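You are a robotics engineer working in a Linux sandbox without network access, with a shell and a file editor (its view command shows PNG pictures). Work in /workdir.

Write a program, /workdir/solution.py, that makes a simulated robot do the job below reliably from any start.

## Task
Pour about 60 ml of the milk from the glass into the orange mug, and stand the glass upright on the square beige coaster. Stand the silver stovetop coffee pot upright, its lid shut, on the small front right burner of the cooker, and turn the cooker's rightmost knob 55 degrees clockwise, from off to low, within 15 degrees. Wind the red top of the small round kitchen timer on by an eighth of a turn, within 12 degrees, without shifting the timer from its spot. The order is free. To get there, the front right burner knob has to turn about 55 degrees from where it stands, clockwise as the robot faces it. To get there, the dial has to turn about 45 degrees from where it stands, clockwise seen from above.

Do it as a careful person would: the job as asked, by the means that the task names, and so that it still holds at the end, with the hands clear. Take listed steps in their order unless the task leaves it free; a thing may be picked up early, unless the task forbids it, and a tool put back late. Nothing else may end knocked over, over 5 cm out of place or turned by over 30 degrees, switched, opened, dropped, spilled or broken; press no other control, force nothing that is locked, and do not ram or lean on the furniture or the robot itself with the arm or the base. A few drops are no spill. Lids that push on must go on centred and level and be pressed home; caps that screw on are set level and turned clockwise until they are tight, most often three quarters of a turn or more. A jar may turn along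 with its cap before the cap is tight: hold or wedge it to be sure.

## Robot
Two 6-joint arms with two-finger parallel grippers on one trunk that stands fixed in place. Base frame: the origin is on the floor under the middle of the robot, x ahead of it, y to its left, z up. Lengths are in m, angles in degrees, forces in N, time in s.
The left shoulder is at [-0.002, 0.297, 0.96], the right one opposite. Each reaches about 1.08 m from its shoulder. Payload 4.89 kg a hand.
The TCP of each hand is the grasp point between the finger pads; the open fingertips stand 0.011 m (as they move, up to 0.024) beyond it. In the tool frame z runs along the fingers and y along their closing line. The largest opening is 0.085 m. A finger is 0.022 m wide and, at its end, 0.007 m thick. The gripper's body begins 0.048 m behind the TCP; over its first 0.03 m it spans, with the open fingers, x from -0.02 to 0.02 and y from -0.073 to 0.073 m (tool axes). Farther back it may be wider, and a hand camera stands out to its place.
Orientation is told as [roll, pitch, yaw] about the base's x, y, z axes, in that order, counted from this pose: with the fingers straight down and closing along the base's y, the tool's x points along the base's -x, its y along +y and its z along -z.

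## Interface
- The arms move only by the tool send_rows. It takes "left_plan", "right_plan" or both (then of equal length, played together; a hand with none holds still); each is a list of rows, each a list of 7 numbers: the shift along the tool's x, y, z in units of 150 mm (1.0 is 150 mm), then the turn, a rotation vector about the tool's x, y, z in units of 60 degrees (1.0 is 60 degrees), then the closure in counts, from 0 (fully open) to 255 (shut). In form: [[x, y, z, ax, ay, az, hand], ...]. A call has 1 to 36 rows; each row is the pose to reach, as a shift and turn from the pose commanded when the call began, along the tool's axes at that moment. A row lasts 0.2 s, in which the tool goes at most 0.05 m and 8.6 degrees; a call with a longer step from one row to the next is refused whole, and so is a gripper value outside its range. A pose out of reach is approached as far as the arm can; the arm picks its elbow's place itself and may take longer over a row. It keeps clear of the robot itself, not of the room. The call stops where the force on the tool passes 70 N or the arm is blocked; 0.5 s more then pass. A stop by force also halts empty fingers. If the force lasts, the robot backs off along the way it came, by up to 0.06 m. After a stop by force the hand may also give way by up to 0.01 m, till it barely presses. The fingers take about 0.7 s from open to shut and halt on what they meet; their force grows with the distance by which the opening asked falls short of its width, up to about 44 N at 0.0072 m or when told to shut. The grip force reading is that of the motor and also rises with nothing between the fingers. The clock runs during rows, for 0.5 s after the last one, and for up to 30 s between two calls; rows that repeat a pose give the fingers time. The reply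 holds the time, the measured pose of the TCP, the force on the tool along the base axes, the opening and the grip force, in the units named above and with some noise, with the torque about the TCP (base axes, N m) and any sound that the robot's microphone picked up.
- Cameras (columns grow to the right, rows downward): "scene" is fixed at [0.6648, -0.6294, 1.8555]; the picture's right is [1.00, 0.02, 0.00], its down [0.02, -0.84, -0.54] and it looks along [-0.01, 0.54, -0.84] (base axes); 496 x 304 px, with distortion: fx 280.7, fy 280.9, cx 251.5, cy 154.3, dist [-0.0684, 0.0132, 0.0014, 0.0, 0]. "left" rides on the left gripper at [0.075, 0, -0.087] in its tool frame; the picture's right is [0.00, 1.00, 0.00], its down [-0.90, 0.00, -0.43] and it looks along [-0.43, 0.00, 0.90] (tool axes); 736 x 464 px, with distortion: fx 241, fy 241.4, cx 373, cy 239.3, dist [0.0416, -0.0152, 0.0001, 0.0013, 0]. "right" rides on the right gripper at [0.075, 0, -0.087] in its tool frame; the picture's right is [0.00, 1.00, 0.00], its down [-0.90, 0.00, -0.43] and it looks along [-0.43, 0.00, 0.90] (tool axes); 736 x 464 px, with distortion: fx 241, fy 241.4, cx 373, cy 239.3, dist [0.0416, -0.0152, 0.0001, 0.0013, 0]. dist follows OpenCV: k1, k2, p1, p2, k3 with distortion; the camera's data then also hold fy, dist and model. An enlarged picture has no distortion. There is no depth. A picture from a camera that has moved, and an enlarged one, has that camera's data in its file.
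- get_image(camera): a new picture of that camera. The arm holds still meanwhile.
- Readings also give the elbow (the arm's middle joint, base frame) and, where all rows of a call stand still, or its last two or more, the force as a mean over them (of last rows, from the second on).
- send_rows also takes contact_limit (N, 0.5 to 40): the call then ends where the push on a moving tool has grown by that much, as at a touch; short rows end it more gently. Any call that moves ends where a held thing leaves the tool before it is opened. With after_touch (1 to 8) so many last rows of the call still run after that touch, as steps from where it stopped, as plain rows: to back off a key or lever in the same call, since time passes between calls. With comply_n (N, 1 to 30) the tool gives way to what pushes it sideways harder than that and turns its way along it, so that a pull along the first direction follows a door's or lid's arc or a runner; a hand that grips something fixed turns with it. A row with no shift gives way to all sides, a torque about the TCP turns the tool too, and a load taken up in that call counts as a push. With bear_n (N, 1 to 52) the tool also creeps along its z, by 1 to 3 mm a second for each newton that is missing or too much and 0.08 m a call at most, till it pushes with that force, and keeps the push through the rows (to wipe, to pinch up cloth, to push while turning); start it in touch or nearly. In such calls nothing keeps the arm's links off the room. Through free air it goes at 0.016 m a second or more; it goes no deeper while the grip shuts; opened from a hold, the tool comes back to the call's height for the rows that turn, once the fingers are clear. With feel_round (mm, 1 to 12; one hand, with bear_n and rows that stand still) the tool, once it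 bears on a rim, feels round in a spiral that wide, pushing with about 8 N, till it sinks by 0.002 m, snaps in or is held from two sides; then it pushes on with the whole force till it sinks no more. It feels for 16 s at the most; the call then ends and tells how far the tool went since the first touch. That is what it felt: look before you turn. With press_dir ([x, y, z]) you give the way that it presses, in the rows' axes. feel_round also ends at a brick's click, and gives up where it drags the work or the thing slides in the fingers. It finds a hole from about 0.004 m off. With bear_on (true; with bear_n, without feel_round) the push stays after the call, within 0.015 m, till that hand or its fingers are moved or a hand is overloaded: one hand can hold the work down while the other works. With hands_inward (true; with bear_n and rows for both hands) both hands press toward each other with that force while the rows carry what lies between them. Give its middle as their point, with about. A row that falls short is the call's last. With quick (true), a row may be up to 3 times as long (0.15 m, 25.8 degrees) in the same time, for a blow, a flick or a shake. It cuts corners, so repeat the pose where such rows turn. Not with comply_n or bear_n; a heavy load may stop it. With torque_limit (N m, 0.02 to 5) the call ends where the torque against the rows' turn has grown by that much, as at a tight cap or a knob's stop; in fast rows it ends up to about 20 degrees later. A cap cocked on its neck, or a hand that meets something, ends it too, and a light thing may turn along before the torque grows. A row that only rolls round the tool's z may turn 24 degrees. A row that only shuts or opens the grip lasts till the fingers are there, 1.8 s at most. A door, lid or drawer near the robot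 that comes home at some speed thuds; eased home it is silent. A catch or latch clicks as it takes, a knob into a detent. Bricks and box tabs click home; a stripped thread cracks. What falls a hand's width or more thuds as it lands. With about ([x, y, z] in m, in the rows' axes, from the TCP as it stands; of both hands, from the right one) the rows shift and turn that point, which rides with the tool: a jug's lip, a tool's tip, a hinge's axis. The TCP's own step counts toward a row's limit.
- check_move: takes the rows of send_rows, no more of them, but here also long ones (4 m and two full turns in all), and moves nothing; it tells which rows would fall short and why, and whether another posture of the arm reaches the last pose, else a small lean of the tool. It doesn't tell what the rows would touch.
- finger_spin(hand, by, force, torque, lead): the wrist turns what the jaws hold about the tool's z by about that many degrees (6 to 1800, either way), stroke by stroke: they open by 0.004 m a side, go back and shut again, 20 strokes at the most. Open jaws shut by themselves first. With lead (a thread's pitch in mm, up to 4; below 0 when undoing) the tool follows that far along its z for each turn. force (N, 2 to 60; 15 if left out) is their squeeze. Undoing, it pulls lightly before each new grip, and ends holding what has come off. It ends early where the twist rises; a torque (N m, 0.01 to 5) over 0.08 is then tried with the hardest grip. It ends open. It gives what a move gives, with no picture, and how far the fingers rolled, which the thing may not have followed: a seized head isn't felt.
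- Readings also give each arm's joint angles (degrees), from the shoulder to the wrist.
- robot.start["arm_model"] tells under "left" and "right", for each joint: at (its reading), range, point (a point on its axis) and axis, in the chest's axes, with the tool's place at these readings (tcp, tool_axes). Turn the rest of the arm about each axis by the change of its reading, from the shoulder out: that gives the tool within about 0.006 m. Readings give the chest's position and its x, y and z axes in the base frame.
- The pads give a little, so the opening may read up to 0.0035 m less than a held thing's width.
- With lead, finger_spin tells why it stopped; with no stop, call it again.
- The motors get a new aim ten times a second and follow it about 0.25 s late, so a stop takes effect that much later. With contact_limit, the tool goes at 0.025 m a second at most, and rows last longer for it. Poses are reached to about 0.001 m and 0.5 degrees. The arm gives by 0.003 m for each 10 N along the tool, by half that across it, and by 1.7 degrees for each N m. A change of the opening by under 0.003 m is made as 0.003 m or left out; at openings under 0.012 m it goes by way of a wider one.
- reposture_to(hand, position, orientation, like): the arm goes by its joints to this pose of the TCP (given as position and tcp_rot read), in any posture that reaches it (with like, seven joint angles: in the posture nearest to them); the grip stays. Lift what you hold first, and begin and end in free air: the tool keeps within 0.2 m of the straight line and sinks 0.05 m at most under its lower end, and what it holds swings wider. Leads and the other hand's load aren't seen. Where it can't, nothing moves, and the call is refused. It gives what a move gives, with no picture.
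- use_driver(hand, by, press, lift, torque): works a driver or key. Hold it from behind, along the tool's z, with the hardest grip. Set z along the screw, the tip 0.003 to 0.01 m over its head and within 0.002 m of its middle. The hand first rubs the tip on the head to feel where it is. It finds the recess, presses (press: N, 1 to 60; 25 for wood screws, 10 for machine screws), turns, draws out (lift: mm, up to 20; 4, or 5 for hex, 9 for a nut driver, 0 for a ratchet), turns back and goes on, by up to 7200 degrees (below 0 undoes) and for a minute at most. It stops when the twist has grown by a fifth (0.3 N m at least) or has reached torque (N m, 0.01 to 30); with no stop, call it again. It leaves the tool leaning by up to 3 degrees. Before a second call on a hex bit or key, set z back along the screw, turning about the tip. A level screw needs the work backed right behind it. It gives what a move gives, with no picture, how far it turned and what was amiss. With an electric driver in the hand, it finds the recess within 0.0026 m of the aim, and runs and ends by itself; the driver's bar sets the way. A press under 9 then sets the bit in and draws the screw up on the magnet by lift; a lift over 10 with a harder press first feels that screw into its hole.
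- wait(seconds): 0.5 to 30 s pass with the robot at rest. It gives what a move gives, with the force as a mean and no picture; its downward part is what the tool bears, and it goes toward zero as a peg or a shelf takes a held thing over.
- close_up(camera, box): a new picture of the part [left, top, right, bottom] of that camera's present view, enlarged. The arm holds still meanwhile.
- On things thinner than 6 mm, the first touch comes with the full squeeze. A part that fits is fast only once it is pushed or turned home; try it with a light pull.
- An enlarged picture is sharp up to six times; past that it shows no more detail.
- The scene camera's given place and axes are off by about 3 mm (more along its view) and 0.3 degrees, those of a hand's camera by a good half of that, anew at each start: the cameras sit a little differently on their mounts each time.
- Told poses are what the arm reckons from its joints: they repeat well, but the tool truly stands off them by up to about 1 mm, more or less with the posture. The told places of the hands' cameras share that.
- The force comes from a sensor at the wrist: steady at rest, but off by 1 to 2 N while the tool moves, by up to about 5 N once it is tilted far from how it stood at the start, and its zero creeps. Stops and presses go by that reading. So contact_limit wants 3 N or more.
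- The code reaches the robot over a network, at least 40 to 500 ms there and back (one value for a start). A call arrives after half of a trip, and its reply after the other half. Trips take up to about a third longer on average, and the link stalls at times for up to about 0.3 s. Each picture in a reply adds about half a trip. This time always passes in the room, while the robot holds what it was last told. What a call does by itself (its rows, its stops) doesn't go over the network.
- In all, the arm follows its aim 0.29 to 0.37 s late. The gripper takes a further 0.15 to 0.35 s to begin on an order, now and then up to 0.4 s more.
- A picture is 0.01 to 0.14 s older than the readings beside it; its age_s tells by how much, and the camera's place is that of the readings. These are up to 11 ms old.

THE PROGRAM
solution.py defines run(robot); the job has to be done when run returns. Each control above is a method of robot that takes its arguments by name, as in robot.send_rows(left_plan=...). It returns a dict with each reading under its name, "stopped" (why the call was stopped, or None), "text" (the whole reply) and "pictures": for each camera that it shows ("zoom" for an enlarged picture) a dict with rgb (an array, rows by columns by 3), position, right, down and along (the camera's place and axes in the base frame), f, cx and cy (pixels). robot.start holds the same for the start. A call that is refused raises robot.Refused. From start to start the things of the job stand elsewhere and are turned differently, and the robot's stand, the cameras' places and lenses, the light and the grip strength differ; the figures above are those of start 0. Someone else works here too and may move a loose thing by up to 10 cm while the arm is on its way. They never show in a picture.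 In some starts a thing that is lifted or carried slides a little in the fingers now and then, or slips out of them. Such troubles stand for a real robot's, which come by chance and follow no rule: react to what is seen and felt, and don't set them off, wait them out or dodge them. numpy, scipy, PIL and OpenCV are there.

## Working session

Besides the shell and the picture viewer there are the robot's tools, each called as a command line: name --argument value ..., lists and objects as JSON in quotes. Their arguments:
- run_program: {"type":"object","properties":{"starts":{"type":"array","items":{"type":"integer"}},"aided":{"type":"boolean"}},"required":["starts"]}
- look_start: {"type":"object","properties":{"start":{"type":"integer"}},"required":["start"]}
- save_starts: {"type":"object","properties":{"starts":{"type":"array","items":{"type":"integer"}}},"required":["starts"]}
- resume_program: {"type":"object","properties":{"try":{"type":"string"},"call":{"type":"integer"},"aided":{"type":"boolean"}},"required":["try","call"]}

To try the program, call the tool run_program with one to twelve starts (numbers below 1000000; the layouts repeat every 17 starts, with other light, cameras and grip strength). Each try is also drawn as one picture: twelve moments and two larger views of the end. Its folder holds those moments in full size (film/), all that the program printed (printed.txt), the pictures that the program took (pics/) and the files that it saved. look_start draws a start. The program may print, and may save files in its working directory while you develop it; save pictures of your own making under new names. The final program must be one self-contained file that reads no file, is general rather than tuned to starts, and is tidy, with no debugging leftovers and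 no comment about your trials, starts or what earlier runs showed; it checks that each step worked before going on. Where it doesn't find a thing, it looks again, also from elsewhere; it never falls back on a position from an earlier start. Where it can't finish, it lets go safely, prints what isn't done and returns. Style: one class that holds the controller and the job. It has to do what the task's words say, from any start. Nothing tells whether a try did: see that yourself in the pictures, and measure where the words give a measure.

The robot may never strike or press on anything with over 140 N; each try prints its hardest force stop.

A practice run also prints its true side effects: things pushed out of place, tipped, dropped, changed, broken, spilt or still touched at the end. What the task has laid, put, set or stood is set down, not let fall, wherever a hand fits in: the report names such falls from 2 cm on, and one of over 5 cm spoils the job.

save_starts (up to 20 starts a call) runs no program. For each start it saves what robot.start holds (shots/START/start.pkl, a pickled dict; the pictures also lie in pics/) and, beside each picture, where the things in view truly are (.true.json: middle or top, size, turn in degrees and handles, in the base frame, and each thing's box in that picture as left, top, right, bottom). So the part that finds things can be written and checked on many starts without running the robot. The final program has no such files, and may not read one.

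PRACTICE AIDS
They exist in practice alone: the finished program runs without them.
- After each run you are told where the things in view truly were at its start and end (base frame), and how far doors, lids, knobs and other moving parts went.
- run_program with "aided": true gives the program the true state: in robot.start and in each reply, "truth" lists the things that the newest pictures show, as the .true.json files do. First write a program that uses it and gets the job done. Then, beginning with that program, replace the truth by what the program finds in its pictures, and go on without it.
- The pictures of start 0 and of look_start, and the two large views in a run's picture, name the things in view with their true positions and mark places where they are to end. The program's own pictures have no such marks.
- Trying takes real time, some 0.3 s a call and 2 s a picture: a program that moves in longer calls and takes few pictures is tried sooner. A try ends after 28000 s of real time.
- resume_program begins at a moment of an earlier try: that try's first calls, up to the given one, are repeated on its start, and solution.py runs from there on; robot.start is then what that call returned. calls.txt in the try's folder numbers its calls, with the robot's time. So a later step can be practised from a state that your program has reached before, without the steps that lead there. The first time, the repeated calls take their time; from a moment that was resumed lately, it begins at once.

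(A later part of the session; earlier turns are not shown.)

run_program --starts '[68,69,70,71,72,73,74,75,76]'

```text
start 68: the program ran to its end; ended at 219 s after 154 calls; force stops 0; side effects: none; picture: runs/017_start68/film.png
truly, at the start (base frame, m): milk glass middle [0.96, -0.265, 0.96], turned 173.0 degrees; mug middle [0.956, -0.074, 0.958], turned -154.0 degrees; coaster middle [0.732, -0.392, 0.913], turned 144.0 degrees; stovetop coffee pot middle [0.757, 0.025, 0.985], turned 54.0 degrees; front right burner top [0.645, 0.28, 0.928], turned -90.0 degrees; front right burner knob middle [1.005, 0.16, 1.05], turned to 0.0 degrees (shut 0.0, open 165.0); dial middle [0.691, -0.279, 0.958], turned to 0.0 degrees (shut 0.0, open 355.0); kitchen timer middle [0.691, -0.279, 0.927], turned -5.0 degrees; stovetop coffee pot lid middle [0.747, 0.008, 1.065], turned to -0.0 degrees (shut 0.0, open 105.0); carrot end middle [0.564, -0.749, 0.925], turned 180.0 degrees; scrap dish middle [0.58, -0.75, 0.931], turned -180.0 degrees
truly, at the end (base frame, m): milk glass middle [0.734, -0.392, 0.967], turned 173.0 degrees; mug middle [0.956, -0.074, 0.958], turned -154.0 degrees; coaster middle [0.732, -0.392, 0.913], turned 144.0 degrees; stovetop coffee pot middle [0.663, 0.292, 1.003], turned 37.0 degrees; front right burner top [0.645, 0.28, 0.928], turned -90.0 degrees; front right burner knob middle [1.005, 0.16, 1.05], turned to 55.5 degrees (shut 0.0, open 165.0); dial middle [0.689, -0.28, 0.958], turned to 45.8 degrees (shut 0.0, open 355.0); kitchen timer middle [0.689, -0.28, 0.927], turned -6.0 degrees; stovetop coffee pot lid middle [0.649, 0.279, 1.083], turned to -0.0 degrees (shut 0.0, open 105.0)
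truly, parts that move: front right burner knob turns from 0 (shut) to 165 (open) degrees: 0 at the start, 0 to 55.5 on the way, 55.5 at the end; dial turns from 0 (shut) to 355 (open) degrees: 0 at the start, 0 to 47 on the way, 45.8 at the end; stovetop coffee pot lid turns from 0 (shut) to 105 (open) degrees: -0 at the start, -0 to -0 on the way, -0 at the end; pan cabinet drawer slides from 0 (shut) to 404 (open) mm: 0 at the start, 0 to 0 on the way, 0 at the end; back right burner knob turns from 0 (shut) to 165 (open) degrees: 0 at the start, 0 to 0 on the way, 0 at the end; oven knob turns from 0 (shut) to 240 (open) degrees: 0 at the start, 0 to 0 on the way, 0 at the end; cloves shaker flap turns from 0 (shut) to 130 (open) degrees: -0 at the start, -0 to -0 on the way, -0 at the end; nutmeg shaker flap turns from 0 (shut) to 130 (open) degrees: -0 at the start, -0 to -0 on the way, -0 at the end
The milk in the glass has gone down by 60 ml.
The knob stands at 55 degrees, and the timer is wound by 47 degrees.
The job is done.

start 69: the program ran to its end; ended at 196 s after 155 calls; force stops 0; side effects: none; picture: runs/017_start69/film.png
truly, at the start (base frame, m): milk glass middle [0.727, -0.095, 0.96], turned 95.0 degrees; mug middle [0.803, 0.053, 0.958], turned 146.0 degrees; coaster middle [0.507, -0.453, 0.913], turned 115.0 degrees; stovetop coffee pot middle [0.611, 0.072, 0.985], turned -133.0 degrees; front right burner top [0.595, 0.33, 0.928], turned -90.0 degrees; front right burner knob middle [0.955, 0.21, 1.05], turned to 0.0 degrees (shut 0.0, open 165.0); dial middle [0.522, -0.194, 0.958], turned to 0.0 degrees (shut 0.0, open 355.0); kitchen timer middle [0.522, -0.194, 0.927], turned 99.0 degrees; stovetop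 coffee pot lid middle [0.623, 0.087, 1.065], turned to -0.0 degrees (shut 0.0, open 105.0)
truly, at the end (base frame, m): milk glass middle [0.508, -0.453, 0.967], turned 64.0 degrees; mug middle [0.803, 0.053, 0.958], turned 146.0 degrees; coaster middle [0.507, -0.453, 0.913], turned 115.0 degrees; stovetop coffee pot middle [0.598, 0.311, 1.003], turned -77.0 degrees; front right burner top [0.595, 0.33, 0.928], turned -90.0 degrees; front right burner knob middle [0.955, 0.21, 1.05], turned to 55.7 degrees (shut 0.0, open 165.0); dial middle [0.523, -0.194, 0.958], turned to 45.7 degrees (shut 0.0, open 355.0); kitchen timer middle [0.523, -0.194, 0.927], turned 99.0 degrees; stovetop coffee pot lid middle [0.592, 0.33, 1.083], turned to -0.0 degrees (shut 0.0, open 105.0)
truly, parts that move: front right burner knob turns from 0 (shut) to 165 (open) degrees: 0 at the start, 0 to 55.7 on the way, 55.7 at the end; dial turns from 0 (shut) to 355 (open) degrees: 0 at the start, 0 to 46.7 on the way, 45.7 at the end; stovetop coffee pot lid turns from 0 (shut) to 105 (open) degrees: -0 at the start, -0 to -0 on the way, -0 at the end; back right burner knob turns from 0 (shut) to 165 (open) degrees: 0 at the start, 0 to 0 on the way, 0 at the end; pan cabinet drawer slides from 0 (shut) to 404 (open) mm: 0 at the start, 0 to 0 on the way, 0 at the end; oven knob turns from 0 (shut) to 240 (open) degrees: 0 at the start, 0 to 0 on the way, 0 at the end
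The milk in the glass has gone down by 62 ml.
The knob stands at 55 degrees, and the timer is wound by 46 degrees.
The job is done.

start 70: the program ran to its end; ended at 191 s after 170 calls; force stops 0; side effects: none; picture: runs/017_start70/film.png
truly, at the start (base frame, m): milk glass middle [0.869, -0.367, 0.96], turned 94.0 degrees; mug middle [0.716, -0.225, 0.958], turned -119.0 degrees; coaster middle [0.515, -0.363, 0.913], turned 155.0 degrees; stovetop coffee pot middle [0.589, 0.018, 0.985], turned 12.0 degrees; front right burner top [0.595, 0.28, 0.928], turned -90.0 degrees; front right burner knob middle [0.955, 0.16, 1.05], turned to 0.0 degrees (shut 0.0, open 165.0); dial middle [0.535, -0.135, 0.958], turned to 0.0 degrees (shut 0.0, open 355.0); kitchen timer middle [0.535, -0.135, 0.927], turned -35.0 degrees; stovetop coffee pot lid middle [0.57, 0.012, 1.065], turned to -0.0 degrees (shut 0.0, open 105.0)
truly, at the end (base frame, m): milk glass middle [0.513, -0.365, 0.967], turned 74.0 degrees; mug middle [0.716, -0.225, 0.958], turned -119.0 degrees; coaster middle [0.515, -0.363, 0.913], turned 155.0 degrees; stovetop coffee pot middle [0.613, 0.283, 1.003], turned 16.0 degrees; front right burner top [0.595, 0.28, 0.928], turned -90.0 degrees; front right burner knob middle [0.955, 0.16, 1.05], turned to 49.6 degrees (shut 0.0, open 165.0); dial middle [0.536, -0.136, 0.958], turned to 45.9 degrees (shut 0.0, open 355.0); kitchen timer middle [0.536, -0.136, 0.927], turned -35.0 degrees; stovetop coffee pot lid middle [0.594, 0.277, 1.083], turned to -0.0 degrees (shut 0.0, open 105.0)
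truly, parts that move: front right burner knob turns from 0 (shut) to 165 (open) degrees: 0 at the start, 0 to 55.3 on the way, 49.6 at the end; dial turns from 0 (shut) to 355 (open) degrees: 0 at the start, 0 to 46.8 on the way, 45.9 at the end; stovetop coffee pot lid turns from 0 (shut) to 105 (open) degrees: -0 at the start, -0 to -0 on the way, -0 at the end; pan cabinet drawer slides from 0 (shut) to 404 (open) mm: 0 at the start, 0 to 0 on the way, 0 at the end; pepper shaker flap turns from 0 (shut) to 130 (open) degrees: -0 at the start, -0 to -0 on the way, -0 at the end; back right burner knob turns from 0 (shut) to 165 (open) degrees: 0 at the start, 0 to 0 on the way, 0 at the end; oven knob turns from 0 (shut) to 240 (open) degrees: 0 at the start, 0 to 0 on the way, 0 at the end
Trouble: the fingers met something on their way to the pot.
The milk in the glass has gone down by 62 ml.
The knob stands at 48 degrees, and the timer is wound by 46 degrees.
The job is done.

start 71: the program ran to its end; ended at 234 s after 183 calls; force stops 0; side effects: none; picture: runs/017_start71/film.png
truly, at the start (base frame, m): milk glass middle [0.624, -0.113, 0.96], turned 28.0 degrees; mug middle [0.792, -0.163, 0.958], turned -17.0 degrees; coaster middle [0.448, -0.411, 0.913], turned 17.0 degrees; stovetop coffee pot middle [0.568, 0.049, 0.985], turned -149.0 degrees; front right burner top [0.545, 0.33, 0.928], turned -90.0 degrees; front right burner knob middle [0.905, 0.21, 1.05], turned to 0.0 degrees (shut 0.0, open 165.0); dial middle [0.471, -0.215, 0.958], turned to 0.0 degrees (shut 0.0, open 355.0); kitchen timer middle [0.471, -0.215, 0.927], turned -29.0 degrees; stovetop coffee pot lid middle [0.583, 0.06, 1.065], turned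 to -0.0 degrees (shut 0.0, open 105.0)
truly, at the end (base frame, m): milk glass middle [0.444, -0.408, 0.967], turned 8.0 degrees; mug middle [0.792, -0.163, 0.958], turned -17.0 degrees; coaster middle [0.448, -0.411, 0.913], turned 17.0 degrees; stovetop coffee pot middle [0.563, 0.322, 1.003], turned -32.0 degrees; front right burner top [0.545, 0.33, 0.928], turned -90.0 degrees; front right burner knob middle [0.905, 0.21, 1.05], turned to 55.6 degrees (shut 0.0, open 165.0); dial middle [0.472, -0.216, 0.958], turned to 46.2 degrees (shut 0.0, open 355.0); kitchen timer middle [0.472, -0.216, 0.927], turned -29.0 degrees; stovetop coffee pot lid middle [0.546, 0.331, 1.083], turned to -0.0 degrees (shut 0.0, open 105.0)
truly, parts that move: front right burner knob turns from 0 (shut) to 165 (open) degrees: 0 at the start, 0 to 55.6 on the way, 55.6 at the end; dial turns from 0 (shut) to 355 (open) degrees: 0 at the start, 0 to 47.2 on the way, 46.2 at the end; stovetop coffee pot lid turns from 0 (shut) to 105 (open) degrees: -0 at the start, -0 to -0 on the way, -0 at the end; pan cabinet drawer slides from 0 (shut) to 404 (open) mm: 0 at the start, 0 to 0 on the way, 0 at the end; back right burner knob turns from 0 (shut) to 165 (open) degrees: 0 at the start, 0 to 0 on the way, 0 at the end; oven knob turns from 0 (shut) to 240 (open) degrees: 0 at the start, 0 to 0 on the way, 0 at the end
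The milk in the glass has gone down by 64 ml.
The knob stands at 55 degrees, and the timer is wound by 48 degrees.
The job is done.

start 72: the program ran to its end; ended at 203 s after 140 calls; force stops 0; side effects: none; picture: runs/017_start72/film.png
truly, at the start (base frame, m): milk glass middle [0.934, -0.18, 0.96], turned -62.0 degrees; mug middle [0.649, -0.204, 0.958], turned -111.0 degrees; coaster middle [0.701, -0.445, 0.913], turned 77.0 degrees; stovetop coffee pot middle [0.67, 0.09, 0.985], turned 7.0 degrees; front right burner top [0.645, 0.33, 0.928], turned -90.0 degrees; front right burner knob middle [1.005, 0.21, 1.05], turned to 0.0 degrees (shut 0.0, open 165.0); dial middle [0.545, -0.075, 0.958], turned to 0.0 degrees (shut 0.0, open 355.0); kitchen timer middle [0.545, -0.075, 0.927], turned -96.0 degrees; stovetop coffee pot lid middle [0.651, 0.086, 1.065], turned to -0.0 degrees (shut 0.0, open 105.0)
truly, at the end (base frame, m): milk glass middle [0.702, -0.446, 0.967], turned -92.0 degrees; mug middle [0.649, -0.204, 0.958], turned -111.0 degrees; coaster middle [0.701, -0.445, 0.913], turned 77.0 degrees; stovetop coffee pot middle [0.662, 0.336, 1.003], turned 15.0 degrees; front right burner top [0.645, 0.33, 0.928], turned -90.0 degrees; front right burner knob middle [1.005, 0.21, 1.05], turned to 49.6 degrees (shut 0.0, open 165.0); dial middle [0.545, -0.074, 0.958], turned to 45.6 degrees (shut 0.0, open 355.0); kitchen timer middle [0.545, -0.074, 0.927], turned -96.0 degrees; stovetop coffee pot lid middle [0.644, 0.33, 1.083], turned to -0.0 degrees (shut 0.0, open 105.0)
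truly, parts that move: front right burner knob turns from 0 (shut) to 165 (open) degrees: 0 at the start, 0 to 55.3 on the way, 49.6 at the end; dial turns from 0 (shut) to 355 (open) degrees: 0 at the start, 0 to 46.9 on the way, 45.6 at the end; stovetop coffee pot lid turns from 0 (shut) to 105 (open) degrees: -0 at the start, -0 to -0 on the way, -0 at the end; pan cabinet drawer slides from 0 (shut) to 404 (open) mm: 0 at the start, 0 to 0 on the way, 0 at the end; back right burner knob turns from 0 (shut) to 165 (open) degrees: 0 at the start, 0 to 0 on the way, 0 at the end; oven knob turns from 0 (shut) to 240 (open) degrees: 0 at the start, 0 to 0 on the way, 0 at the end; cloves shaker flap turns from 0 (shut) to 130 (open) degrees: -0 at the start, -0 to -0 on the way, -0 at the end
The milk in the glass has gone down by 58 ml.
The knob stands at 50 degrees, and the timer is wound by 46 degrees.
The job is done.

start 73: the program ran to its end; ended at 271 s after 145 calls; force stops 0; side effects: none; picture: runs/017_start73/film.png
truly, at the start (base frame, m): milk glass middle [0.682, -0.489, 0.96], turned 83.0 degrees; mug middle [0.852, -0.066, 0.958], turned -114.0 degrees; coaster middle [0.892, -0.374, 0.913], turned 13.0 degrees; stovetop coffee pot middle [0.665, -0.054, 0.985], turned -134.0 degrees; front right burner top [0.595, 0.23, 0.928], turned -90.0 degrees; front right burner knob middle [0.955, 0.11, 1.05], turned to 0.0 degrees (shut 0.0, open 165.0); dial middle [0.514, -0.138, 0.958], turned to 0.0 degrees (shut 0.0, open 355.0); kitchen timer middle [0.514, -0.138, 0.927], turned 102.0 degrees; stovetop coffee pot lid middle [0.677, -0.039, 1.065], turned to -0.0 degrees (shut 0.0, open 105.0)
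truly, at the end (base frame, m): milk glass middle [0.896, -0.379, 0.967], turned 94.0 degrees; mug middle [0.852, -0.066, 0.958], turned -114.0 degrees; coaster middle [0.892, -0.374, 0.913], turned 13.0 degrees; stovetop coffee pot middle [0.588, 0.212, 1.003], turned -108.0 degrees; front right burner top [0.595, 0.23, 0.928], turned -90.0 degrees; front right burner knob middle [0.955, 0.11, 1.05], turned to 55.7 degrees (shut 0.0, open 165.0); dial middle [0.514, -0.136, 0.958], turned to 45.4 degrees (shut 0.0, open 355.0); kitchen timer middle [0.514, -0.136, 0.927], turned 103.0 degrees; stovetop coffee pot lid middle [0.592, 0.23, 1.083], turned to -0.0 degrees (shut 0.0, open 105.0)
truly, parts that move: front right burner knob turns from 0 (shut) to 165 (open) degrees: 0 at the start, 0 to 55.7 on the way, 55.7 at the end; dial turns from 0 (shut) to 355 (open) degrees: 0 at the start, 0 to 47.7 on the way, 45.4 at the end; stovetop coffee pot lid turns from 0 (shut) to 105 (open) degrees: -0 at the start, -0 to -0 on the way, -0 at the end; oven knob turns from 0 (shut) to 240 (open) degrees: 0 at the start, 0 to 0 on the way, 0 at the end; back right burner knob turns from 0 (shut) to 165 (open) degrees: 0 at the start, 0 to 0 on the way, 0 at the end; pan cabinet drawer slides from 0 (shut) to 404 (open) mm: 0 at the start, 0 to 0 on the way, 0 at the end; dill shaker flap turns from 0 (shut) to 130 (open) degrees: -0 at the start, -0 to -0 on the way, -0 at the end; nutmeg shaker flap turns from 0 (shut) to 130 (open) degrees: -0 at the start, -0 to -0 on the way, -0 at the end
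The milk in the glass has gone down by 60 ml.
The knob stands at 56 degrees, and the timer is wound by 47 degrees.
The job is done.

start 74: the program ran to its end; ended at 237 s after 176 calls; force stops 0; side effects: none; picture: runs/017_start74/film.png
truly, at the start (base frame, m): milk glass middle [0.903, -0.41, 0.96], turned -80.0 degrees; mug middle [0.951, -0.041, 0.958], turned 33.0 degrees; coaster middle [0.663, -0.445, 0.913], turned 139.0 degrees; stovetop coffee pot middle [0.643, -0.007, 0.985], turned -50.0 degrees; front right burner top [0.645, 0.28, 0.928], turned -90.0 degrees; front right burner knob middle [1.005, 0.16, 1.05], turned to 0.0 degrees (shut 0.0, open 165.0); dial middle [0.6, -0.172, 0.958], turned to 0.0 degrees (shut 0.0, open 355.0); kitchen timer middle [0.6, -0.172, 0.927], turned -1.0 degrees; stovetop coffee pot lid middle [0.63, 0.007, 1.065], turned to -0.0 degrees (shut 0.0, open 105.0)
truly, at the end (base frame, m): milk glass middle [0.663, -0.445, 0.967], turned -80.0 degrees; mug middle [0.951, -0.041, 0.958], turned 33.0 degrees; coaster middle [0.663, -0.445, 0.913], turned 139.0 degrees; stovetop coffee pot middle [0.661, 0.276, 1.003], turned -25.0 degrees; front right burner top [0.645, 0.28, 0.928], turned -90.0 degrees; front right burner knob middle [1.005, 0.16, 1.05], turned to 55.9 degrees (shut 0.0, open 165.0); dial middle [0.599, -0.173, 0.958], turned to 45.7 degrees (shut 0.0, open 355.0); kitchen timer middle [0.599, -0.173, 0.927], turned -1.0 degrees; stovetop coffee pot lid middle [0.643, 0.283, 1.083], turned to -0.0 degrees (shut 0.0, open 105.0)
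truly, parts that move: front right burner knob turns from 0 (shut) to 165 (open) degrees: 0 at the start, 0 to 55.9 on the way, 55.9 at the end; dial turns from 0 (shut) to 355 (open) degrees: 0 at the start, 0 to 46.8 on the way, 45.7 at the end; stovetop coffee pot lid turns from 0 (shut) to 105 (open) degrees: -0 at the start, -0 to -0 on the way, -0 at the end; pan cabinet drawer slides from 0 (shut) to 404 (open) mm: 0 at the start, 0 to 0 on the way, 0 at the end; back right burner knob turns from 0 (shut) to 165 (open) degrees: 0 at the start, 0 to 0 on the way, 0 at the end; oven knob turns from 0 (shut) to 240 (open) degrees: 0 at the start, 0 to 0 on the way, 0 at the end; pepper shaker flap turns from 0 (shut) to 130 (open) degrees: -0 at the start, -0 to -0 on the way, -0 at the end; dill shaker flap turns from 0 (shut) to 130 (open) degrees: -0 at the start, -0 to -0 on the way, -0 at the end
The milk in the glass has gone down by 60 ml.
The knob stands at 55 degrees, and the timer is wound by 46 degrees.
The job is done.

start 75: the program ran to its end; ended at 188 s after 143 calls; force stops 0; side effects: none; picture: runs/017_start75/film.png
truly, at the start (base frame, m): milk glass middle [0.812, -0.161, 0.96], turned -160.0 degrees; mug middle [0.842, 0.014, 0.958], turned 163.0 degrees; coaster middle [0.609, -0.267, 0.913], turned 180.0 degrees; stovetop coffee pot middle [0.677, 0.071, 0.985], turned 1.0 degrees; front right burner top [0.645, 0.33, 0.928], turned -90.0 degrees; front right burner knob middle [1.005, 0.21, 1.05], turned to 0.0 degrees (shut 0.0, open 165.0); dial middle [0.581, -0.129, 0.958], turned to 0.0 degrees (shut 0.0, open 355.0); kitchen timer middle [0.581, -0.129, 0.927], turned 101.0 degrees; stovetop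 coffee pot lid middle [0.658, 0.069, 1.065], turned to -0.0 degrees (shut 0.0, open 105.0)
truly, at the end (base frame, m): milk glass middle [0.607, -0.266, 0.967], turned -164.0 degrees; mug middle [0.842, 0.014, 0.958], turned 163.0 degrees; coaster middle [0.609, -0.267, 0.913], turned 180.0 degrees; stovetop coffee pot middle [0.662, 0.34, 1.003], turned 20.0 degrees; front right burner top [0.645, 0.33, 0.928], turned -90.0 degrees; front right burner knob middle [1.005, 0.21, 1.05], turned to 56.1 degrees (shut 0.0, open 165.0); dial middle [0.58, -0.129, 0.958], turned to 46.1 degrees (shut 0.0, open 355.0); kitchen timer middle [0.58, -0.129, 0.927], turned 100.0 degrees; stovetop coffee pot lid middle [0.645, 0.332, 1.083], turned to -0.0 degrees (shut 0.0, open 105.0)
truly, parts that move: front right burner knob turns from 0 (shut) to 165 (open) degrees: 0 at the start, 0 to 56.1 on the way, 56.1 at the end; dial turns from 0 (shut) to 355 (open) degrees: 0 at the start, 0 to 47.1 on the way, 46.1 at the end; stovetop coffee pot lid turns from 0 (shut) to 105 (open) degrees: -0 at the start, -0 to -0 on the way, -0 at the end; pan cabinet drawer slides from 0 (shut) to 404 (open) mm: 0 at the start, 0 to 0 on the way, 0 at the end; back right burner knob turns from 0 (shut) to 165 (open) degrees: 0 at the start, 0 to 0 on the way, 0 at the end; oven knob turns from 0 (shut) to 240 (open) degrees: 0 at the start, 0 to 0 on the way, 0 at the end
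The milk in the glass has gone down by 58 ml.
The knob stands at 55 degrees, and the timer is wound by 47 degrees.
The job is done.

start 76: the program ran to its end; ended at 181 s after 147 calls; force stops 0; side effects: none; picture: runs/017_start76/film.png
truly, at the start (base frame, m): milk glass middle [0.801, -0.211, 0.96], turned -50.0 degrees; mug middle [0.871, -0.048, 0.958], turned -173.0 degrees; coaster middle [0.555, -0.429, 0.913], turned 51.0 degrees; stovetop coffee pot middle [0.673, 0.05, 0.985], turned 108.0 degrees; front right burner top [0.595, 0.33, 0.928], turned -90.0 degrees; front right burner knob middle [0.955, 0.21, 1.05], turned to 0.0 degrees (shut 0.0, open 165.0); dial middle [0.53, -0.089, 0.958], turned to 0.0 degrees (shut 0.0, open 355.0); kitchen timer middle [0.53, -0.089, 0.927], turned -151.0 degrees; stovetop coffee pot lid middle [0.681, 0.032, 1.065], turned to -0.0 degrees (shut 0.0, open 105.0)
truly, at the end (base frame, m): milk glass middle [0.553, -0.428, 0.967], turned -87.0 degrees; mug middle [0.871, -0.048, 0.958], turned -173.0 degrees; coaster middle [0.555, -0.429, 0.913], turned 51.0 degrees; stovetop coffee pot middle [0.592, 0.344, 1.003], turned 100.0 degrees; front right burner top [0.595, 0.33, 0.928], turned -90.0 degrees; front right burner knob middle [0.955, 0.21, 1.05], turned to 49.6 degrees (shut 0.0, open 165.0); dial middle [0.53, -0.089, 0.958], turned to 45.9 degrees (shut 0.0, open 355.0); kitchen timer middle [0.53, -0.089, 0.927], turned -151.0 degrees; stovetop coffee pot lid middle [0.597, 0.325, 1.083], turned to -0.0 degrees (shut 0.0, open 105.0)
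truly, parts that move: front right burner knob turns from 0 (shut) to 165 (open) degrees: 0 at the start, 0 to 56.2 on the way, 49.6 at the end; dial turns from 0 (shut) to 355 (open) degrees: 0 at the start, 0 to 46.8 on the way, 45.9 at the end; stovetop coffee pot lid turns from 0 (shut) to 105 (open) degrees: -0 at the start, -0 to -0 on the way, -0 at the end; pan cabinet drawer slides from 0 (shut) to 404 (open) mm: 0 at the start, 0 to 0 on the way, 0 at the end; back right burner knob turns from 0 (shut) to 165 (open) degrees: 0 at the start, 0 to 0 on the way, 0 at the end; oven knob turns from 0 (shut) to 240 (open) degrees: 0 at the start, 0 to 0 on the way, 0 at the end; cloves shaker flap turns from 0 (shut) to 130 (open) degrees: -0 at the start, -0 to -0 on the way, -0 at the end
The milk in the glass has gone down by 54 ml.
The knob stands at 49 degrees, and the timer is wound by 46 degrees.
The job is done.
```

```bash
cd /workdir; ls runs/017_start70 runs/017_start70/film; sed -n 1,75p runs/017_start70/calls.txt | cut -c1-220
```

```text
runs/017_start70:
calls.txt
film
film.png
pics
printed.txt
solution.py

runs/017_start70/film:
00_0s.png
01_17s.png
02_28s.png
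03_46s.png
04_58s.png
05_77s.png
06_88s.png
07_109s.png
08_122s.png
09_148s.png
10_167s.png
11_191s.png
1 2.7 s send_rows
2 4.1 s send_rows
3 4.2 s get_image
4 4.3 s get_image
5 4.9 s close_up
6 5.0 s close_up
7 5.2 s close_up
8 5.9 s close_up
9 6.0 s close_up
10 6.2 s close_up
11 7.0 s close_up
12 7.2 s close_up
13 7.3 s close_up
14 8.2 s close_up
15 8.3 s close_up
16 8.4 s close_up
17 9.2 s close_up
18 9.4 s close_up
19 9.5 s close_up
20 11.5 s close_up
21 11.7 s close_up
22 11.8 s close_up
23 12.5 s close_up
24 12.7 s close_up
25 12.8 s close_up
26 13.0 s close_up
27 17.2 s reposture_to
28 20.3 s send_rows
29 20.3 s close_up
30 20.5 s close_up
31 20.6 s close_up
32 21.3 s close_up
33 22.7 s send_rows
34 22.8 s close_up
35 23.8 s send_rows
36 28.0 s send_rows
37 28.9 s send_rows
38 30.8 s send_rows
39 34.3 s send_rows
40 38.0 s reposture_to
41 38.1 s close_up
42 38.2 s close_up
43 38.4 s close_up
44 39.1 s close_up
45 39.3 s close_up
46 39.4 s close_up
47 39.6 s close_up
48 39.8 s close_up
49 39.9 s close_up
50 40.1 s close_up
51 40.2 s close_up
52 40.4 s close_up
53 40.5 s close_up
54 40.7 s close_up
55 40.8 s close_up
56 41.0 s close_up
57 41.1 s close_up
58 41.3 s close_up
59 41.5 s close_up
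60 41.6 s close_up
61 41.8 s close_up
62 46.1 s reposture_to
63 48.4 s send_rows
64 48.5 s close_up
65 48.6 s close_up
66 48.8 s close_up
67 49.5 s close_up
68 51.0 s send_rows
69 51.0 s close_up
70 52.1 s send_rows
71 55.8 s send_rows
72 55.8 s close_up
73 57.9 s send_rows
74 59.3 s send_rows
75 59.4 s close_up
```

View /workdir/runs/017_start70/film.png

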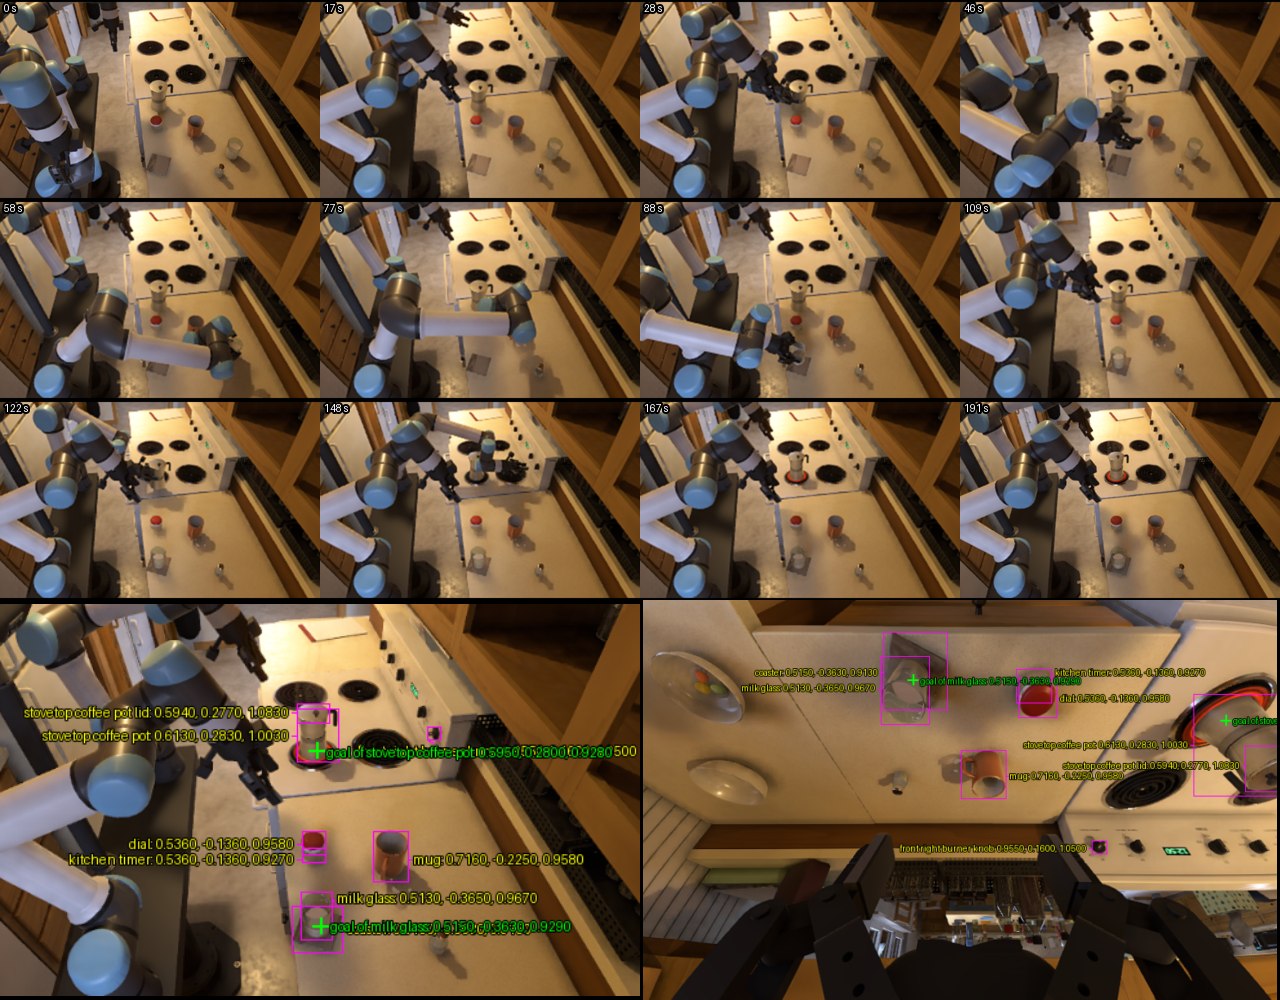

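run_program --starts '[77,78,79,80,81,82,83,84]'

```text
start 77: the program ran to its end; ended at 217 s after 172 calls; force stops 0; side effects: none; picture: runs/018_start77/film.png
truly, at the start (base frame, m): milk glass middle [0.689, -0.135, 0.96], turned 137.0 degrees; mug middle [0.869, 0.0, 0.958], turned 123.0 degrees; coaster middle [0.617, -0.39, 0.913], turned -17.0 degrees; stovetop coffee pot middle [0.695, 0.083, 0.985], turned 149.0 degrees; front right burner top [0.645, 0.33, 0.928], turned -90.0 degrees; front right burner knob middle [1.005, 0.21, 1.05], turned to 0.0 degrees (shut 0.0, open 165.0); dial middle [0.573, -0.145, 0.958], turned to 0.0 degrees (shut 0.0, open 355.0); kitchen timer middle [0.573, -0.145, 0.927], turned -173.0 degrees; stovetop coffee pot lid middle [0.712, 0.074, 1.065], turned to -0.0 degrees (shut 0.0, open 105.0); salt shaker middle [0.8, -0.4, 0.944], turned 90.0 degrees
truly, at the end (base frame, m): milk glass middle [0.617, -0.391, 0.967], turned 102.0 degrees; mug middle [0.869, 0.0, 0.958], turned 123.0 degrees; coaster middle [0.617, -0.39, 0.913], turned -17.0 degrees; stovetop coffee pot middle [0.661, 0.344, 1.003], turned 31.0 degrees; front right burner top [0.645, 0.33, 0.928], turned -90.0 degrees; front right burner knob middle [1.005, 0.21, 1.05], turned to 55.9 degrees (shut 0.0, open 165.0); dial middle [0.573, -0.145, 0.958], turned to 45.6 degrees (shut 0.0, open 355.0); kitchen timer middle [0.573, -0.145, 0.927], turned -174.0 degrees; stovetop coffee pot lid middle [0.646, 0.332, 1.083], turned to -0.0 degrees (shut 0.0, open 105.0)
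truly, parts that move: front right burner knob turns from 0 (shut) to 165 (open) degrees: 0 at the start, 0 to 55.9 on the way, 55.9 at the end; dial turns from 0 (shut) to 355 (open) degrees: 0 at the start, 0 to 46.7 on the way, 45.6 at the end; stovetop coffee pot lid turns from 0 (shut) to 105 (open) degrees: -0 at the start, -0 to -0 on the way, -0 at the end; back right burner knob turns from 0 (shut) to 165 (open) degrees: 0 at the start, 0 to 0 on the way, 0 at the end; pan cabinet drawer slides from 0 (shut) to 404 (open) mm: 0 at the start, 0 to 0 on the way, 0 at the end; oven knob turns from 0 (shut) to 240 (open) degrees: 0 at the start, 0 to 0 on the way, 0 at the end
The milk in the glass has gone down by 64 ml.
The knob stands at 55 degrees, and the timer is wound by 46 degrees.
The job is done.

start 78: the program ran to its end; ended at 229 s after 155 calls; force stops 0; side effects: none; picture: runs/018_start78/film.png
truly, at the start (base frame, m): milk glass middle [0.722, -0.254, 0.96], turned -16.0 degrees; mug middle [0.727, 0.042, 0.958], turned 120.0 degrees; coaster middle [0.568, -0.451, 0.913], turned -141.0 degrees; stovetop coffee pot middle [0.49, 0.061, 0.985], turned -125.0 degrees; front right burner top [0.545, 0.33, 0.928], turned -90.0 degrees; front right burner knob middle [0.905, 0.21, 1.05], turned to 0.0 degrees (shut 0.0, open 165.0); dial middle [0.453, -0.107, 0.958], turned to 0.0 degrees (shut 0.0, open 355.0); kitchen timer middle [0.453, -0.107, 0.927], turned 11.0 degrees; stovetop coffee pot lid middle [0.5, 0.078, 1.065], turned to -0.0 degrees (shut 0.0, open 105.0)
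truly, at the end (base frame, m): milk glass middle [0.57, -0.453, 0.967], turned -37.0 degrees; mug middle [0.727, 0.042, 0.958], turned 120.0 degrees; coaster middle [0.568, -0.451, 0.913], turned -141.0 degrees; stovetop coffee pot middle [0.552, 0.312, 1.003], turned -68.0 degrees; front right burner top [0.545, 0.33, 0.928], turned -90.0 degrees; front right burner knob middle [0.905, 0.21, 1.05], turned to 49.6 degrees (shut 0.0, open 165.0); dial middle [0.454, -0.107, 0.958], turned to 45.2 degrees (shut 0.0, open 355.0); kitchen timer middle [0.454, -0.107, 0.927], turned 11.0 degrees; stovetop coffee pot lid middle [0.543, 0.329, 1.083], turned to -0.0 degrees (shut 0.0, open 105.0)
truly, parts that move: front right burner knob turns from 0 (shut) to 165 (open) degrees: 0 at the start, 0 to 54.9 on the way, 49.6 at the end; dial turns from 0 (shut) to 355 (open) degrees: 0 at the start, 0 to 46.6 on the way, 45.2 at the end; stovetop coffee pot lid turns from 0 (shut) to 105 (open) degrees: -0 at the start, -0 to -0 on the way, -0 at the end; back right burner knob turns from 0 (shut) to 165 (open) degrees: 0 at the start, 0 to 0 on the way, 0 at the end; oven knob turns from 0 (shut) to 240 (open) degrees: 0 at the start, 0 to 0 on the way, 0 at the end; pan cabinet drawer slides from 0 (shut) to 404 (open) mm: 0 at the start, 0 to 0 on the way, 0 at the end
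The milk in the glass has gone down by 56 ml.
The knob stands at 49 degrees, and the timer is wound by 46 degrees.
The job is done.

start 79: the program ran to its end; ended at 178 s after 140 calls; force stops 0; side effects: none; picture: runs/018_start79/film.png
truly, at the start (base frame, m): milk glass middle [0.742, -0.479, 0.96], turned -91.0 degrees; mug middle [0.936, -0.18, 0.958], turned 173.0 degrees; coaster middle [0.677, -0.318, 0.913], turned -23.0 degrees; stovetop coffee pot middle [0.866, 0.034, 0.985], turned 13.0 degrees; front right burner top [0.645, 0.28, 0.928], turned -90.0 degrees; front right burner knob middle [1.005, 0.16, 1.05], turned to 0.0 degrees (shut 0.0, open 165.0); dial middle [0.623, -0.006, 0.958], turned to 0.0 degrees (shut 0.0, open 355.0); kitchen timer middle [0.623, -0.006, 0.927], turned -60.0 degrees
truly, at the end (base frame, m): milk glass middle [0.678, -0.317, 0.967], turned -76.0 degrees; mug middle [0.936, -0.18, 0.958], turned 173.0 degrees; coaster middle [0.677, -0.318, 0.913], turned -23.0 degrees; stovetop coffee pot middle [0.66, 0.291, 1.003], turned 26.0 degrees; front right burner top [0.645, 0.28, 0.928], turned -90.0 degrees; front right burner knob middle [1.005, 0.16, 1.05], turned to 56.0 degrees (shut 0.0, open 165.0); dial middle [0.622, -0.006, 0.958], turned to 46.3 degrees (shut 0.0, open 355.0); kitchen timer middle [0.622, -0.006, 0.927], turned -60.0 degrees; stovetop coffee pot lid middle [0.644, 0.282, 1.083], turned to -0.0 degrees (shut 0.0, open 105.0)
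truly, parts that move: front right burner knob turns from 0 (shut) to 165 (open) degrees: 0 at the start, 0 to 56 on the way, 56 at the end; dial turns from 0 (shut) to 355 (open) degrees: 0 at the start, 0 to 47.3 on the way, 46.3 at the end; stovetop coffee pot lid turns from 0 (shut) to 105 (open) degrees: -0 at the start, -0 to -0 on the way, -0 at the end; back right burner knob turns from 0 (shut) to 165 (open) degrees: 0 at the start, 0 to 0 on the way, 0 at the end; pan cabinet drawer slides from 0 (shut) to 404 (open) mm: 0 at the start, 0 to 0 on the way, 0 at the end; oven knob turns from 0 (shut) to 240 (open) degrees: 0 at the start, 0 to 0 on the way, 0 at the end; nutmeg shaker flap turns from 0 (shut) to 130 (open) degrees: -0 at the start, -0 to -0 on the way, -0 at the end; cloves shaker flap turns from 0 (shut) to 130 (open) degrees: -0 at the start, -0 to -0 on the way, -0 at the end
The milk in the glass has gone down by 59 ml.
The knob stands at 55 degrees, and the timer is wound by 47 degrees.
The job is done.

start 80: the program ran to its end; ended at 213 s after 152 calls; force stops 0; side effects: none; picture: runs/018_start80/film.png
truly, at the start (base frame, m): milk glass middle [0.586, -0.434, 0.96], turned 97.0 degrees; mug middle [0.903, -0.144, 0.958], turned 26.0 degrees; coaster middle [0.712, -0.213, 0.913], turned 97.0 degrees; stovetop coffee pot middle [0.705, 0.043, 0.985], turned 67.0 degrees; front right burner top [0.595, 0.33, 0.928], turned -90.0 degrees; front right burner knob middle [0.955, 0.21, 1.05], turned to 0.0 degrees (shut 0.0, open 165.0); dial middle [0.519, -0.099, 0.958], turned to 0.0 degrees (shut 0.0, open 355.0); kitchen timer middle [0.519, -0.099, 0.927], turned 148.0 degrees; stovetop coffee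 pot lid middle [0.698, 0.024, 1.065], turned to -0.0 degrees (shut 0.0, open 105.0)
truly, at the end (base frame, m): milk glass middle [0.715, -0.213, 0.967], turned 116.0 degrees; mug middle [0.903, -0.144, 0.958], turned 26.0 degrees; coaster middle [0.712, -0.213, 0.913], turned 97.0 degrees; stovetop coffee pot middle [0.606, 0.352, 1.003], turned 69.0 degrees; front right burner top [0.595, 0.33, 0.928], turned -90.0 degrees; front right burner knob middle [0.955, 0.21, 1.05], turned to 55.9 degrees (shut 0.0, open 165.0); dial middle [0.519, -0.099, 0.958], turned to 45.7 degrees (shut 0.0, open 355.0); kitchen timer middle [0.519, -0.099, 0.927], turned 147.0 degrees; stovetop coffee pot lid middle [0.601, 0.334, 1.083], turned to -0.0 degrees (shut 0.0, open 105.0)
truly, parts that move: front right burner knob turns from 0 (shut) to 165 (open) degrees: 0 at the start, 0 to 55.9 on the way, 55.9 at the end; dial turns from 0 (shut) to 355 (open) degrees: 0 at the start, 0 to 46.8 on the way, 45.7 at the end; stovetop coffee pot lid turns from 0 (shut) to 105 (open) degrees: -0 at the start, -0 to -0 on the way, -0 at the end; back right burner knob turns from 0 (shut) to 165 (open) degrees: 0 at the start, 0 to 0 on the way, 0 at the end; pan cabinet drawer slides from 0 (shut) to 404 (open) mm: 0 at the start, 0 to 0 on the way, 0 at the end; oven knob turns from 0 (shut) to 240 (open) degrees: 0 at the start, 0 to 0 on the way, 0 at the end; cloves shaker flap turns from 0 (shut) to 130 (open) degrees: -0 at the start, -0 to -0 on the way, -0 at the end; nutmeg shaker flap turns from 0 (shut) to 130 (open) degrees: -0 at the start, -0 to -0 on the way, -0 at the end
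The milk in the glass has gone down by 58 ml.
The knob stands at 55 degrees, and the timer is wound by 46 degrees.
The job is done.

start 81: the program ran to its end; ended at 215 s after 171 calls; force stops 0; side effects: none; picture: runs/018_start81/film.png
truly, at the start (base frame, m): milk glass middle [0.937, -0.307, 0.96], turned -94.0 degrees; mug middle [0.977, -0.105, 0.958], turned -72.0 degrees; coaster middle [0.823, -0.326, 0.913], turned -37.0 degrees; stovetop coffee pot middle [0.816, -0.02, 0.985], turned -70.0 degrees; front right burner top [0.645, 0.28, 0.928], turned -90.0 degrees; front right burner knob middle [1.005, 0.16, 1.05], turned to 0.0 degrees (shut 0.0, open 165.0); dial middle [0.607, -0.059, 0.958], turned to 0.0 degrees (shut 0.0, open 355.0); kitchen timer middle [0.607, -0.059, 0.927], turned 2.0 degrees; stovetop coffee pot lid middle [0.808, -0.003, 1.065], turned to -0.0 degrees (shut 0.0, open 105.0)
truly, at the end (base frame, m): milk glass middle [0.823, -0.323, 0.967], turned -95.0 degrees; mug middle [0.977, -0.105, 0.958], turned -72.0 degrees; coaster middle [0.823, -0.326, 0.913], turned -37.0 degrees; stovetop coffee pot middle [0.655, 0.269, 1.003], turned -51.0 degrees; front right burner top [0.645, 0.28, 0.928], turned -90.0 degrees; front right burner knob middle [1.005, 0.16, 1.05], turned to 55.6 degrees (shut 0.0, open 165.0); dial middle [0.606, -0.06, 0.958], turned to 45.8 degrees (shut 0.0, open 355.0); kitchen timer middle [0.606, -0.06, 0.927], turned 1.0 degrees; stovetop coffee pot lid middle [0.642, 0.283, 1.083], turned to -0.0 degrees (shut 0.0, open 105.0)
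truly, parts that move: front right burner knob turns from 0 (shut) to 165 (open) degrees: 0 at the start, 0 to 55.7 on the way, 55.6 at the end; dial turns from 0 (shut) to 355 (open) degrees: 0 at the start, 0 to 46.9 on the way, 45.8 at the end; stovetop coffee pot lid turns from 0 (shut) to 105 (open) degrees: -0 at the start, -0 to -0 on the way, -0 at the end; back right burner knob turns from 0 (shut) to 165 (open) degrees: 0 at the start, 0 to 0 on the way, 0 at the end; pan cabinet drawer slides from 0 (shut) to 404 (open) mm: 0 at the start, 0 to 0 on the way, 0 at the end; oven knob turns from 0 (shut) to 240 (open) degrees: 0 at the start, 0 to 0 on the way, 0 at the end; nutmeg shaker flap turns from 0 (shut) to 130 (open) degrees: -0 at the start, -0 to -0 on the way, -0 at the end; dill shaker flap turns from 0 (shut) to 130 (open) degrees: -0 at the start, -0 to -0 on the way, -0 at the end
The milk in the glass has gone down by 62 ml.
The knob stands at 55 degrees, and the timer is wound by 46 degrees.
The job is done.

start 82: the program ran to its end; ended at 252 s after 165 calls; force stops 0; side effects: none; picture: runs/018_start82/film.png
truly, at the start (base frame, m): milk glass middle [0.807, -0.203, 0.96], turned -103.0 degrees; mug middle [0.825, -0.038, 0.958], turned 155.0 degrees; coaster middle [0.496, -0.386, 0.913], turned 3.0 degrees; stovetop coffee pot middle [0.661, 0.033, 0.985], turned 5.0 degrees; front right burner top [0.595, 0.28, 0.928], turned -90.0 degrees; front right burner knob middle [0.955, 0.16, 1.05], turned to 0.0 degrees (shut 0.0, open 165.0); dial middle [0.533, -0.137, 0.958], turned to 0.0 degrees (shut 0.0, open 355.0); kitchen timer middle [0.533, -0.137, 0.927], turned 119.0 degrees; stovetop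 coffee pot lid middle [0.642, 0.03, 1.065], turned to -0.0 degrees (shut 0.0, open 105.0); carrot end middle [0.515, -0.749, 0.925], turned 180.0 degrees; scrap dish middle [0.53, -0.75, 0.931], turned -180.0 degrees; celery end middle [0.539, -0.737, 0.924], turned -180.0 degrees; lemon rind middle [0.536, -0.761, 0.924], turned -178.0 degrees
truly, at the end (base frame, m): milk glass middle [0.493, -0.384, 0.967], turned -138.0 degrees; mug middle [0.825, -0.038, 0.958], turned 155.0 degrees; coaster middle [0.496, -0.386, 0.913], turned 3.0 degrees; stovetop coffee pot middle [0.615, 0.285, 1.003], turned 9.0 degrees; front right burner top [0.595, 0.28, 0.928], turned -90.0 degrees; front right burner knob middle [0.955, 0.16, 1.05], turned to 56.0 degrees (shut 0.0, open 165.0); dial middle [0.534, -0.134, 0.958], turned to 43.8 degrees (shut 0.0, open 355.0); kitchen timer middle [0.534, -0.134, 0.927], turned 118.0 degrees; stovetop coffee pot lid middle [0.596, 0.28, 1.083], turned to -0.0 degrees (shut 0.0, open 105.0)
truly, parts that move: front right burner knob turns from 0 (shut) to 165 (open) degrees: 0 at the start, 0 to 56 on the way, 56 at the end; dial turns from 0 (shut) to 355 (open) degrees: 0 at the start, 0 to 46.2 on the way, 43.8 at the end; stovetop coffee pot lid turns from 0 (shut) to 105 (open) degrees: -0 at the start, -0 to -0 on the way, -0 at the end; pan cabinet drawer slides from 0 (shut) to 404 (open) mm: 0 at the start, 0 to 0 on the way, 0 at the end; back right burner knob turns from 0 (shut) to 165 (open) degrees: 0 at the start, 0 to 0 on the way, 0 at the end; oven knob turns from 0 (shut) to 240 (open) degrees: 0 at the start, 0 to 0 on the way, 0 at the end
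The milk in the glass has gone down by 58 ml.
The knob stands at 56 degrees, and the timer is wound by 45 degrees.
The job is done.

start 83: the program ran to its end; ended at 229 s after 150 calls; force stops 0; side effects: none; picture: runs/018_start83/film.png
truly, at the start (base frame, m): milk glass middle [0.928, -0.212, 0.96], turned 147.0 degrees; mug middle [0.79, 0.012, 0.958], turned -68.0 degrees; coaster middle [0.635, -0.288, 0.913], turned 68.0 degrees; stovetop coffee pot middle [0.628, 0.059, 0.985], turned 90.0 degrees; front right burner top [0.595, 0.33, 0.928], turned -90.0 degrees; front right burner knob middle [0.955, 0.21, 1.05], turned to 0.0 degrees (shut 0.0, open 165.0); dial middle [0.533, -0.063, 0.958], turned to 0.0 degrees (shut 0.0, open 355.0); kitchen timer middle [0.533, -0.063, 0.927], turned 88.0 degrees; stovetop coffee pot lid middle [0.63, 0.04, 1.065], turned to -0.0 degrees (shut 0.0, open 105.0); carrot end middle [0.515, -0.699, 0.925], turned 180.0 degrees; scrap dish middle [0.53, -0.7, 0.931], turned -180.0 degrees; celery end middle [0.539, -0.687, 0.924], turned -180.0 degrees; lemon rind middle [0.536, -0.711, 0.924], turned -178.0 degrees
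truly, at the end (base frame, m): milk glass middle [0.634, -0.287, 0.967], turned 145.0 degrees; mug middle [0.79, 0.012, 0.958], turned -68.0 degrees; coaster middle [0.635, -0.288, 0.913], turned 68.0 degrees; stovetop coffee pot middle [0.597, 0.351, 1.003], turned 83.0 degrees; front right burner top [0.595, 0.33, 0.928], turned -90.0 degrees; front right burner knob middle [0.955, 0.21, 1.05], turned to 55.7 degrees (shut 0.0, open 165.0); dial middle [0.533, -0.063, 0.958], turned to 45.7 degrees (shut 0.0, open 355.0); kitchen timer middle [0.533, -0.063, 0.927], turned 88.0 degrees; stovetop coffee pot lid middle [0.596, 0.332, 1.083], turned to -0.0 degrees (shut 0.0, open 105.0)
truly, parts that move: front right burner knob turns from 0 (shut) to 165 (open) degrees: 0 at the start, 0 to 55.7 on the way, 55.7 at the end; dial turns from 0 (shut) to 355 (open) degrees: 0 at the start, 0 to 46.8 on the way, 45.7 at the end; stovetop coffee pot lid turns from 0 (shut) to 105 (open) degrees: -0 at the start, -0 to -0 on the way, -0 at the end; back right burner knob turns from 0 (shut) to 165 (open) degrees: 0 at the start, 0 to 0 on the way, 0 at the end; pan cabinet drawer slides from 0 (shut) to 404 (open) mm: 0 at the start, 0 to 0 on the way, 0 at the end; oven knob turns from 0 (shut) to 240 (open) degrees: 0 at the start, 0 to 0 on the way, 0 at the end; cloves shaker flap turns from 0 (shut) to 130 (open) degrees: -0 at the start, -0 to -0 on the way, -0 at the end; nutmeg shaker flap turns from 0 (shut) to 130 (open) degrees: -0 at the start, -0 to -0 on the way, -0 at the end
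The milk in the glass has gone down by 60 ml.
The knob stands at 56 degrees, and the timer is wound by 47 degrees.
The job is done.

start 84: the program ran to its end; ended at 240 s after 175 calls; force stops 0; side effects: none; picture: runs/018_start84/film.png
truly, at the start (base frame, m): milk glass middle [0.755, -0.182, 0.96], turned 35.0 degrees; mug middle [0.902, -0.068, 0.958], turned 37.0 degrees; coaster middle [0.668, -0.407, 0.913], turned -136.0 degrees; stovetop coffee pot middle [0.672, 0.026, 0.985], turned 156.0 degrees; front right burner top [0.645, 0.28, 0.928], turned -90.0 degrees; front right burner knob middle [1.005, 0.16, 1.05], turned to 0.0 degrees (shut 0.0, open 165.0); dial middle [0.615, -0.275, 0.958], turned to 0.0 degrees (shut 0.0, open 355.0); kitchen timer middle [0.615, -0.275, 0.927], turned 163.0 degrees; stovetop coffee pot lid middle [0.69, 0.019, 1.065], turned to -0.0 degrees (shut 0.0, open 105.0)
truly, at the end (base frame, m): milk glass middle [0.667, -0.405, 0.967], turned 51.0 degrees; mug middle [0.902, -0.068, 0.958], turned 37.0 degrees; coaster middle [0.668, -0.407, 0.913], turned -136.0 degrees; stovetop coffee pot middle [0.663, 0.289, 1.003], turned 25.0 degrees; front right burner top [0.645, 0.28, 0.928], turned -90.0 degrees; front right burner knob middle [1.005, 0.16, 1.05], turned to 49.6 degrees (shut 0.0, open 165.0); dial middle [0.615, -0.275, 0.958], turned to 46.0 degrees (shut 0.0, open 355.0); kitchen timer middle [0.615, -0.275, 0.927], turned 163.0 degrees; stovetop coffee pot lid middle [0.646, 0.279, 1.083], turned to -0.0 degrees (shut 0.0, open 105.0)
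truly, parts that move: front right burner knob turns from 0 (shut) to 165 (open) degrees: 0 at the start, 0 to 55.7 on the way, 49.6 at the end; dial turns from 0 (shut) to 355 (open) degrees: 0 at the start, 0 to 47.2 on the way, 46 at the end; stovetop coffee pot lid turns from 0 (shut) to 105 (open) degrees: -0 at the start, -0 to -0 on the way, -0 at the end; pan cabinet drawer slides from 0 (shut) to 404 (open) mm: 0 at the start, 0 to 0 on the way, 0 at the end; back right burner knob turns from 0 (shut) to 165 (open) degrees: 0 at the start, 0 to 0 on the way, 0 at the end; oven knob turns from 0 (shut) to 240 (open) degrees: 0 at the start, 0 to 0 on the way, 0 at the end
The milk in the glass has gone down by 60 ml.
The knob stands at 48 degrees, and the timer is wound by 46 degrees.
The job is done.
```

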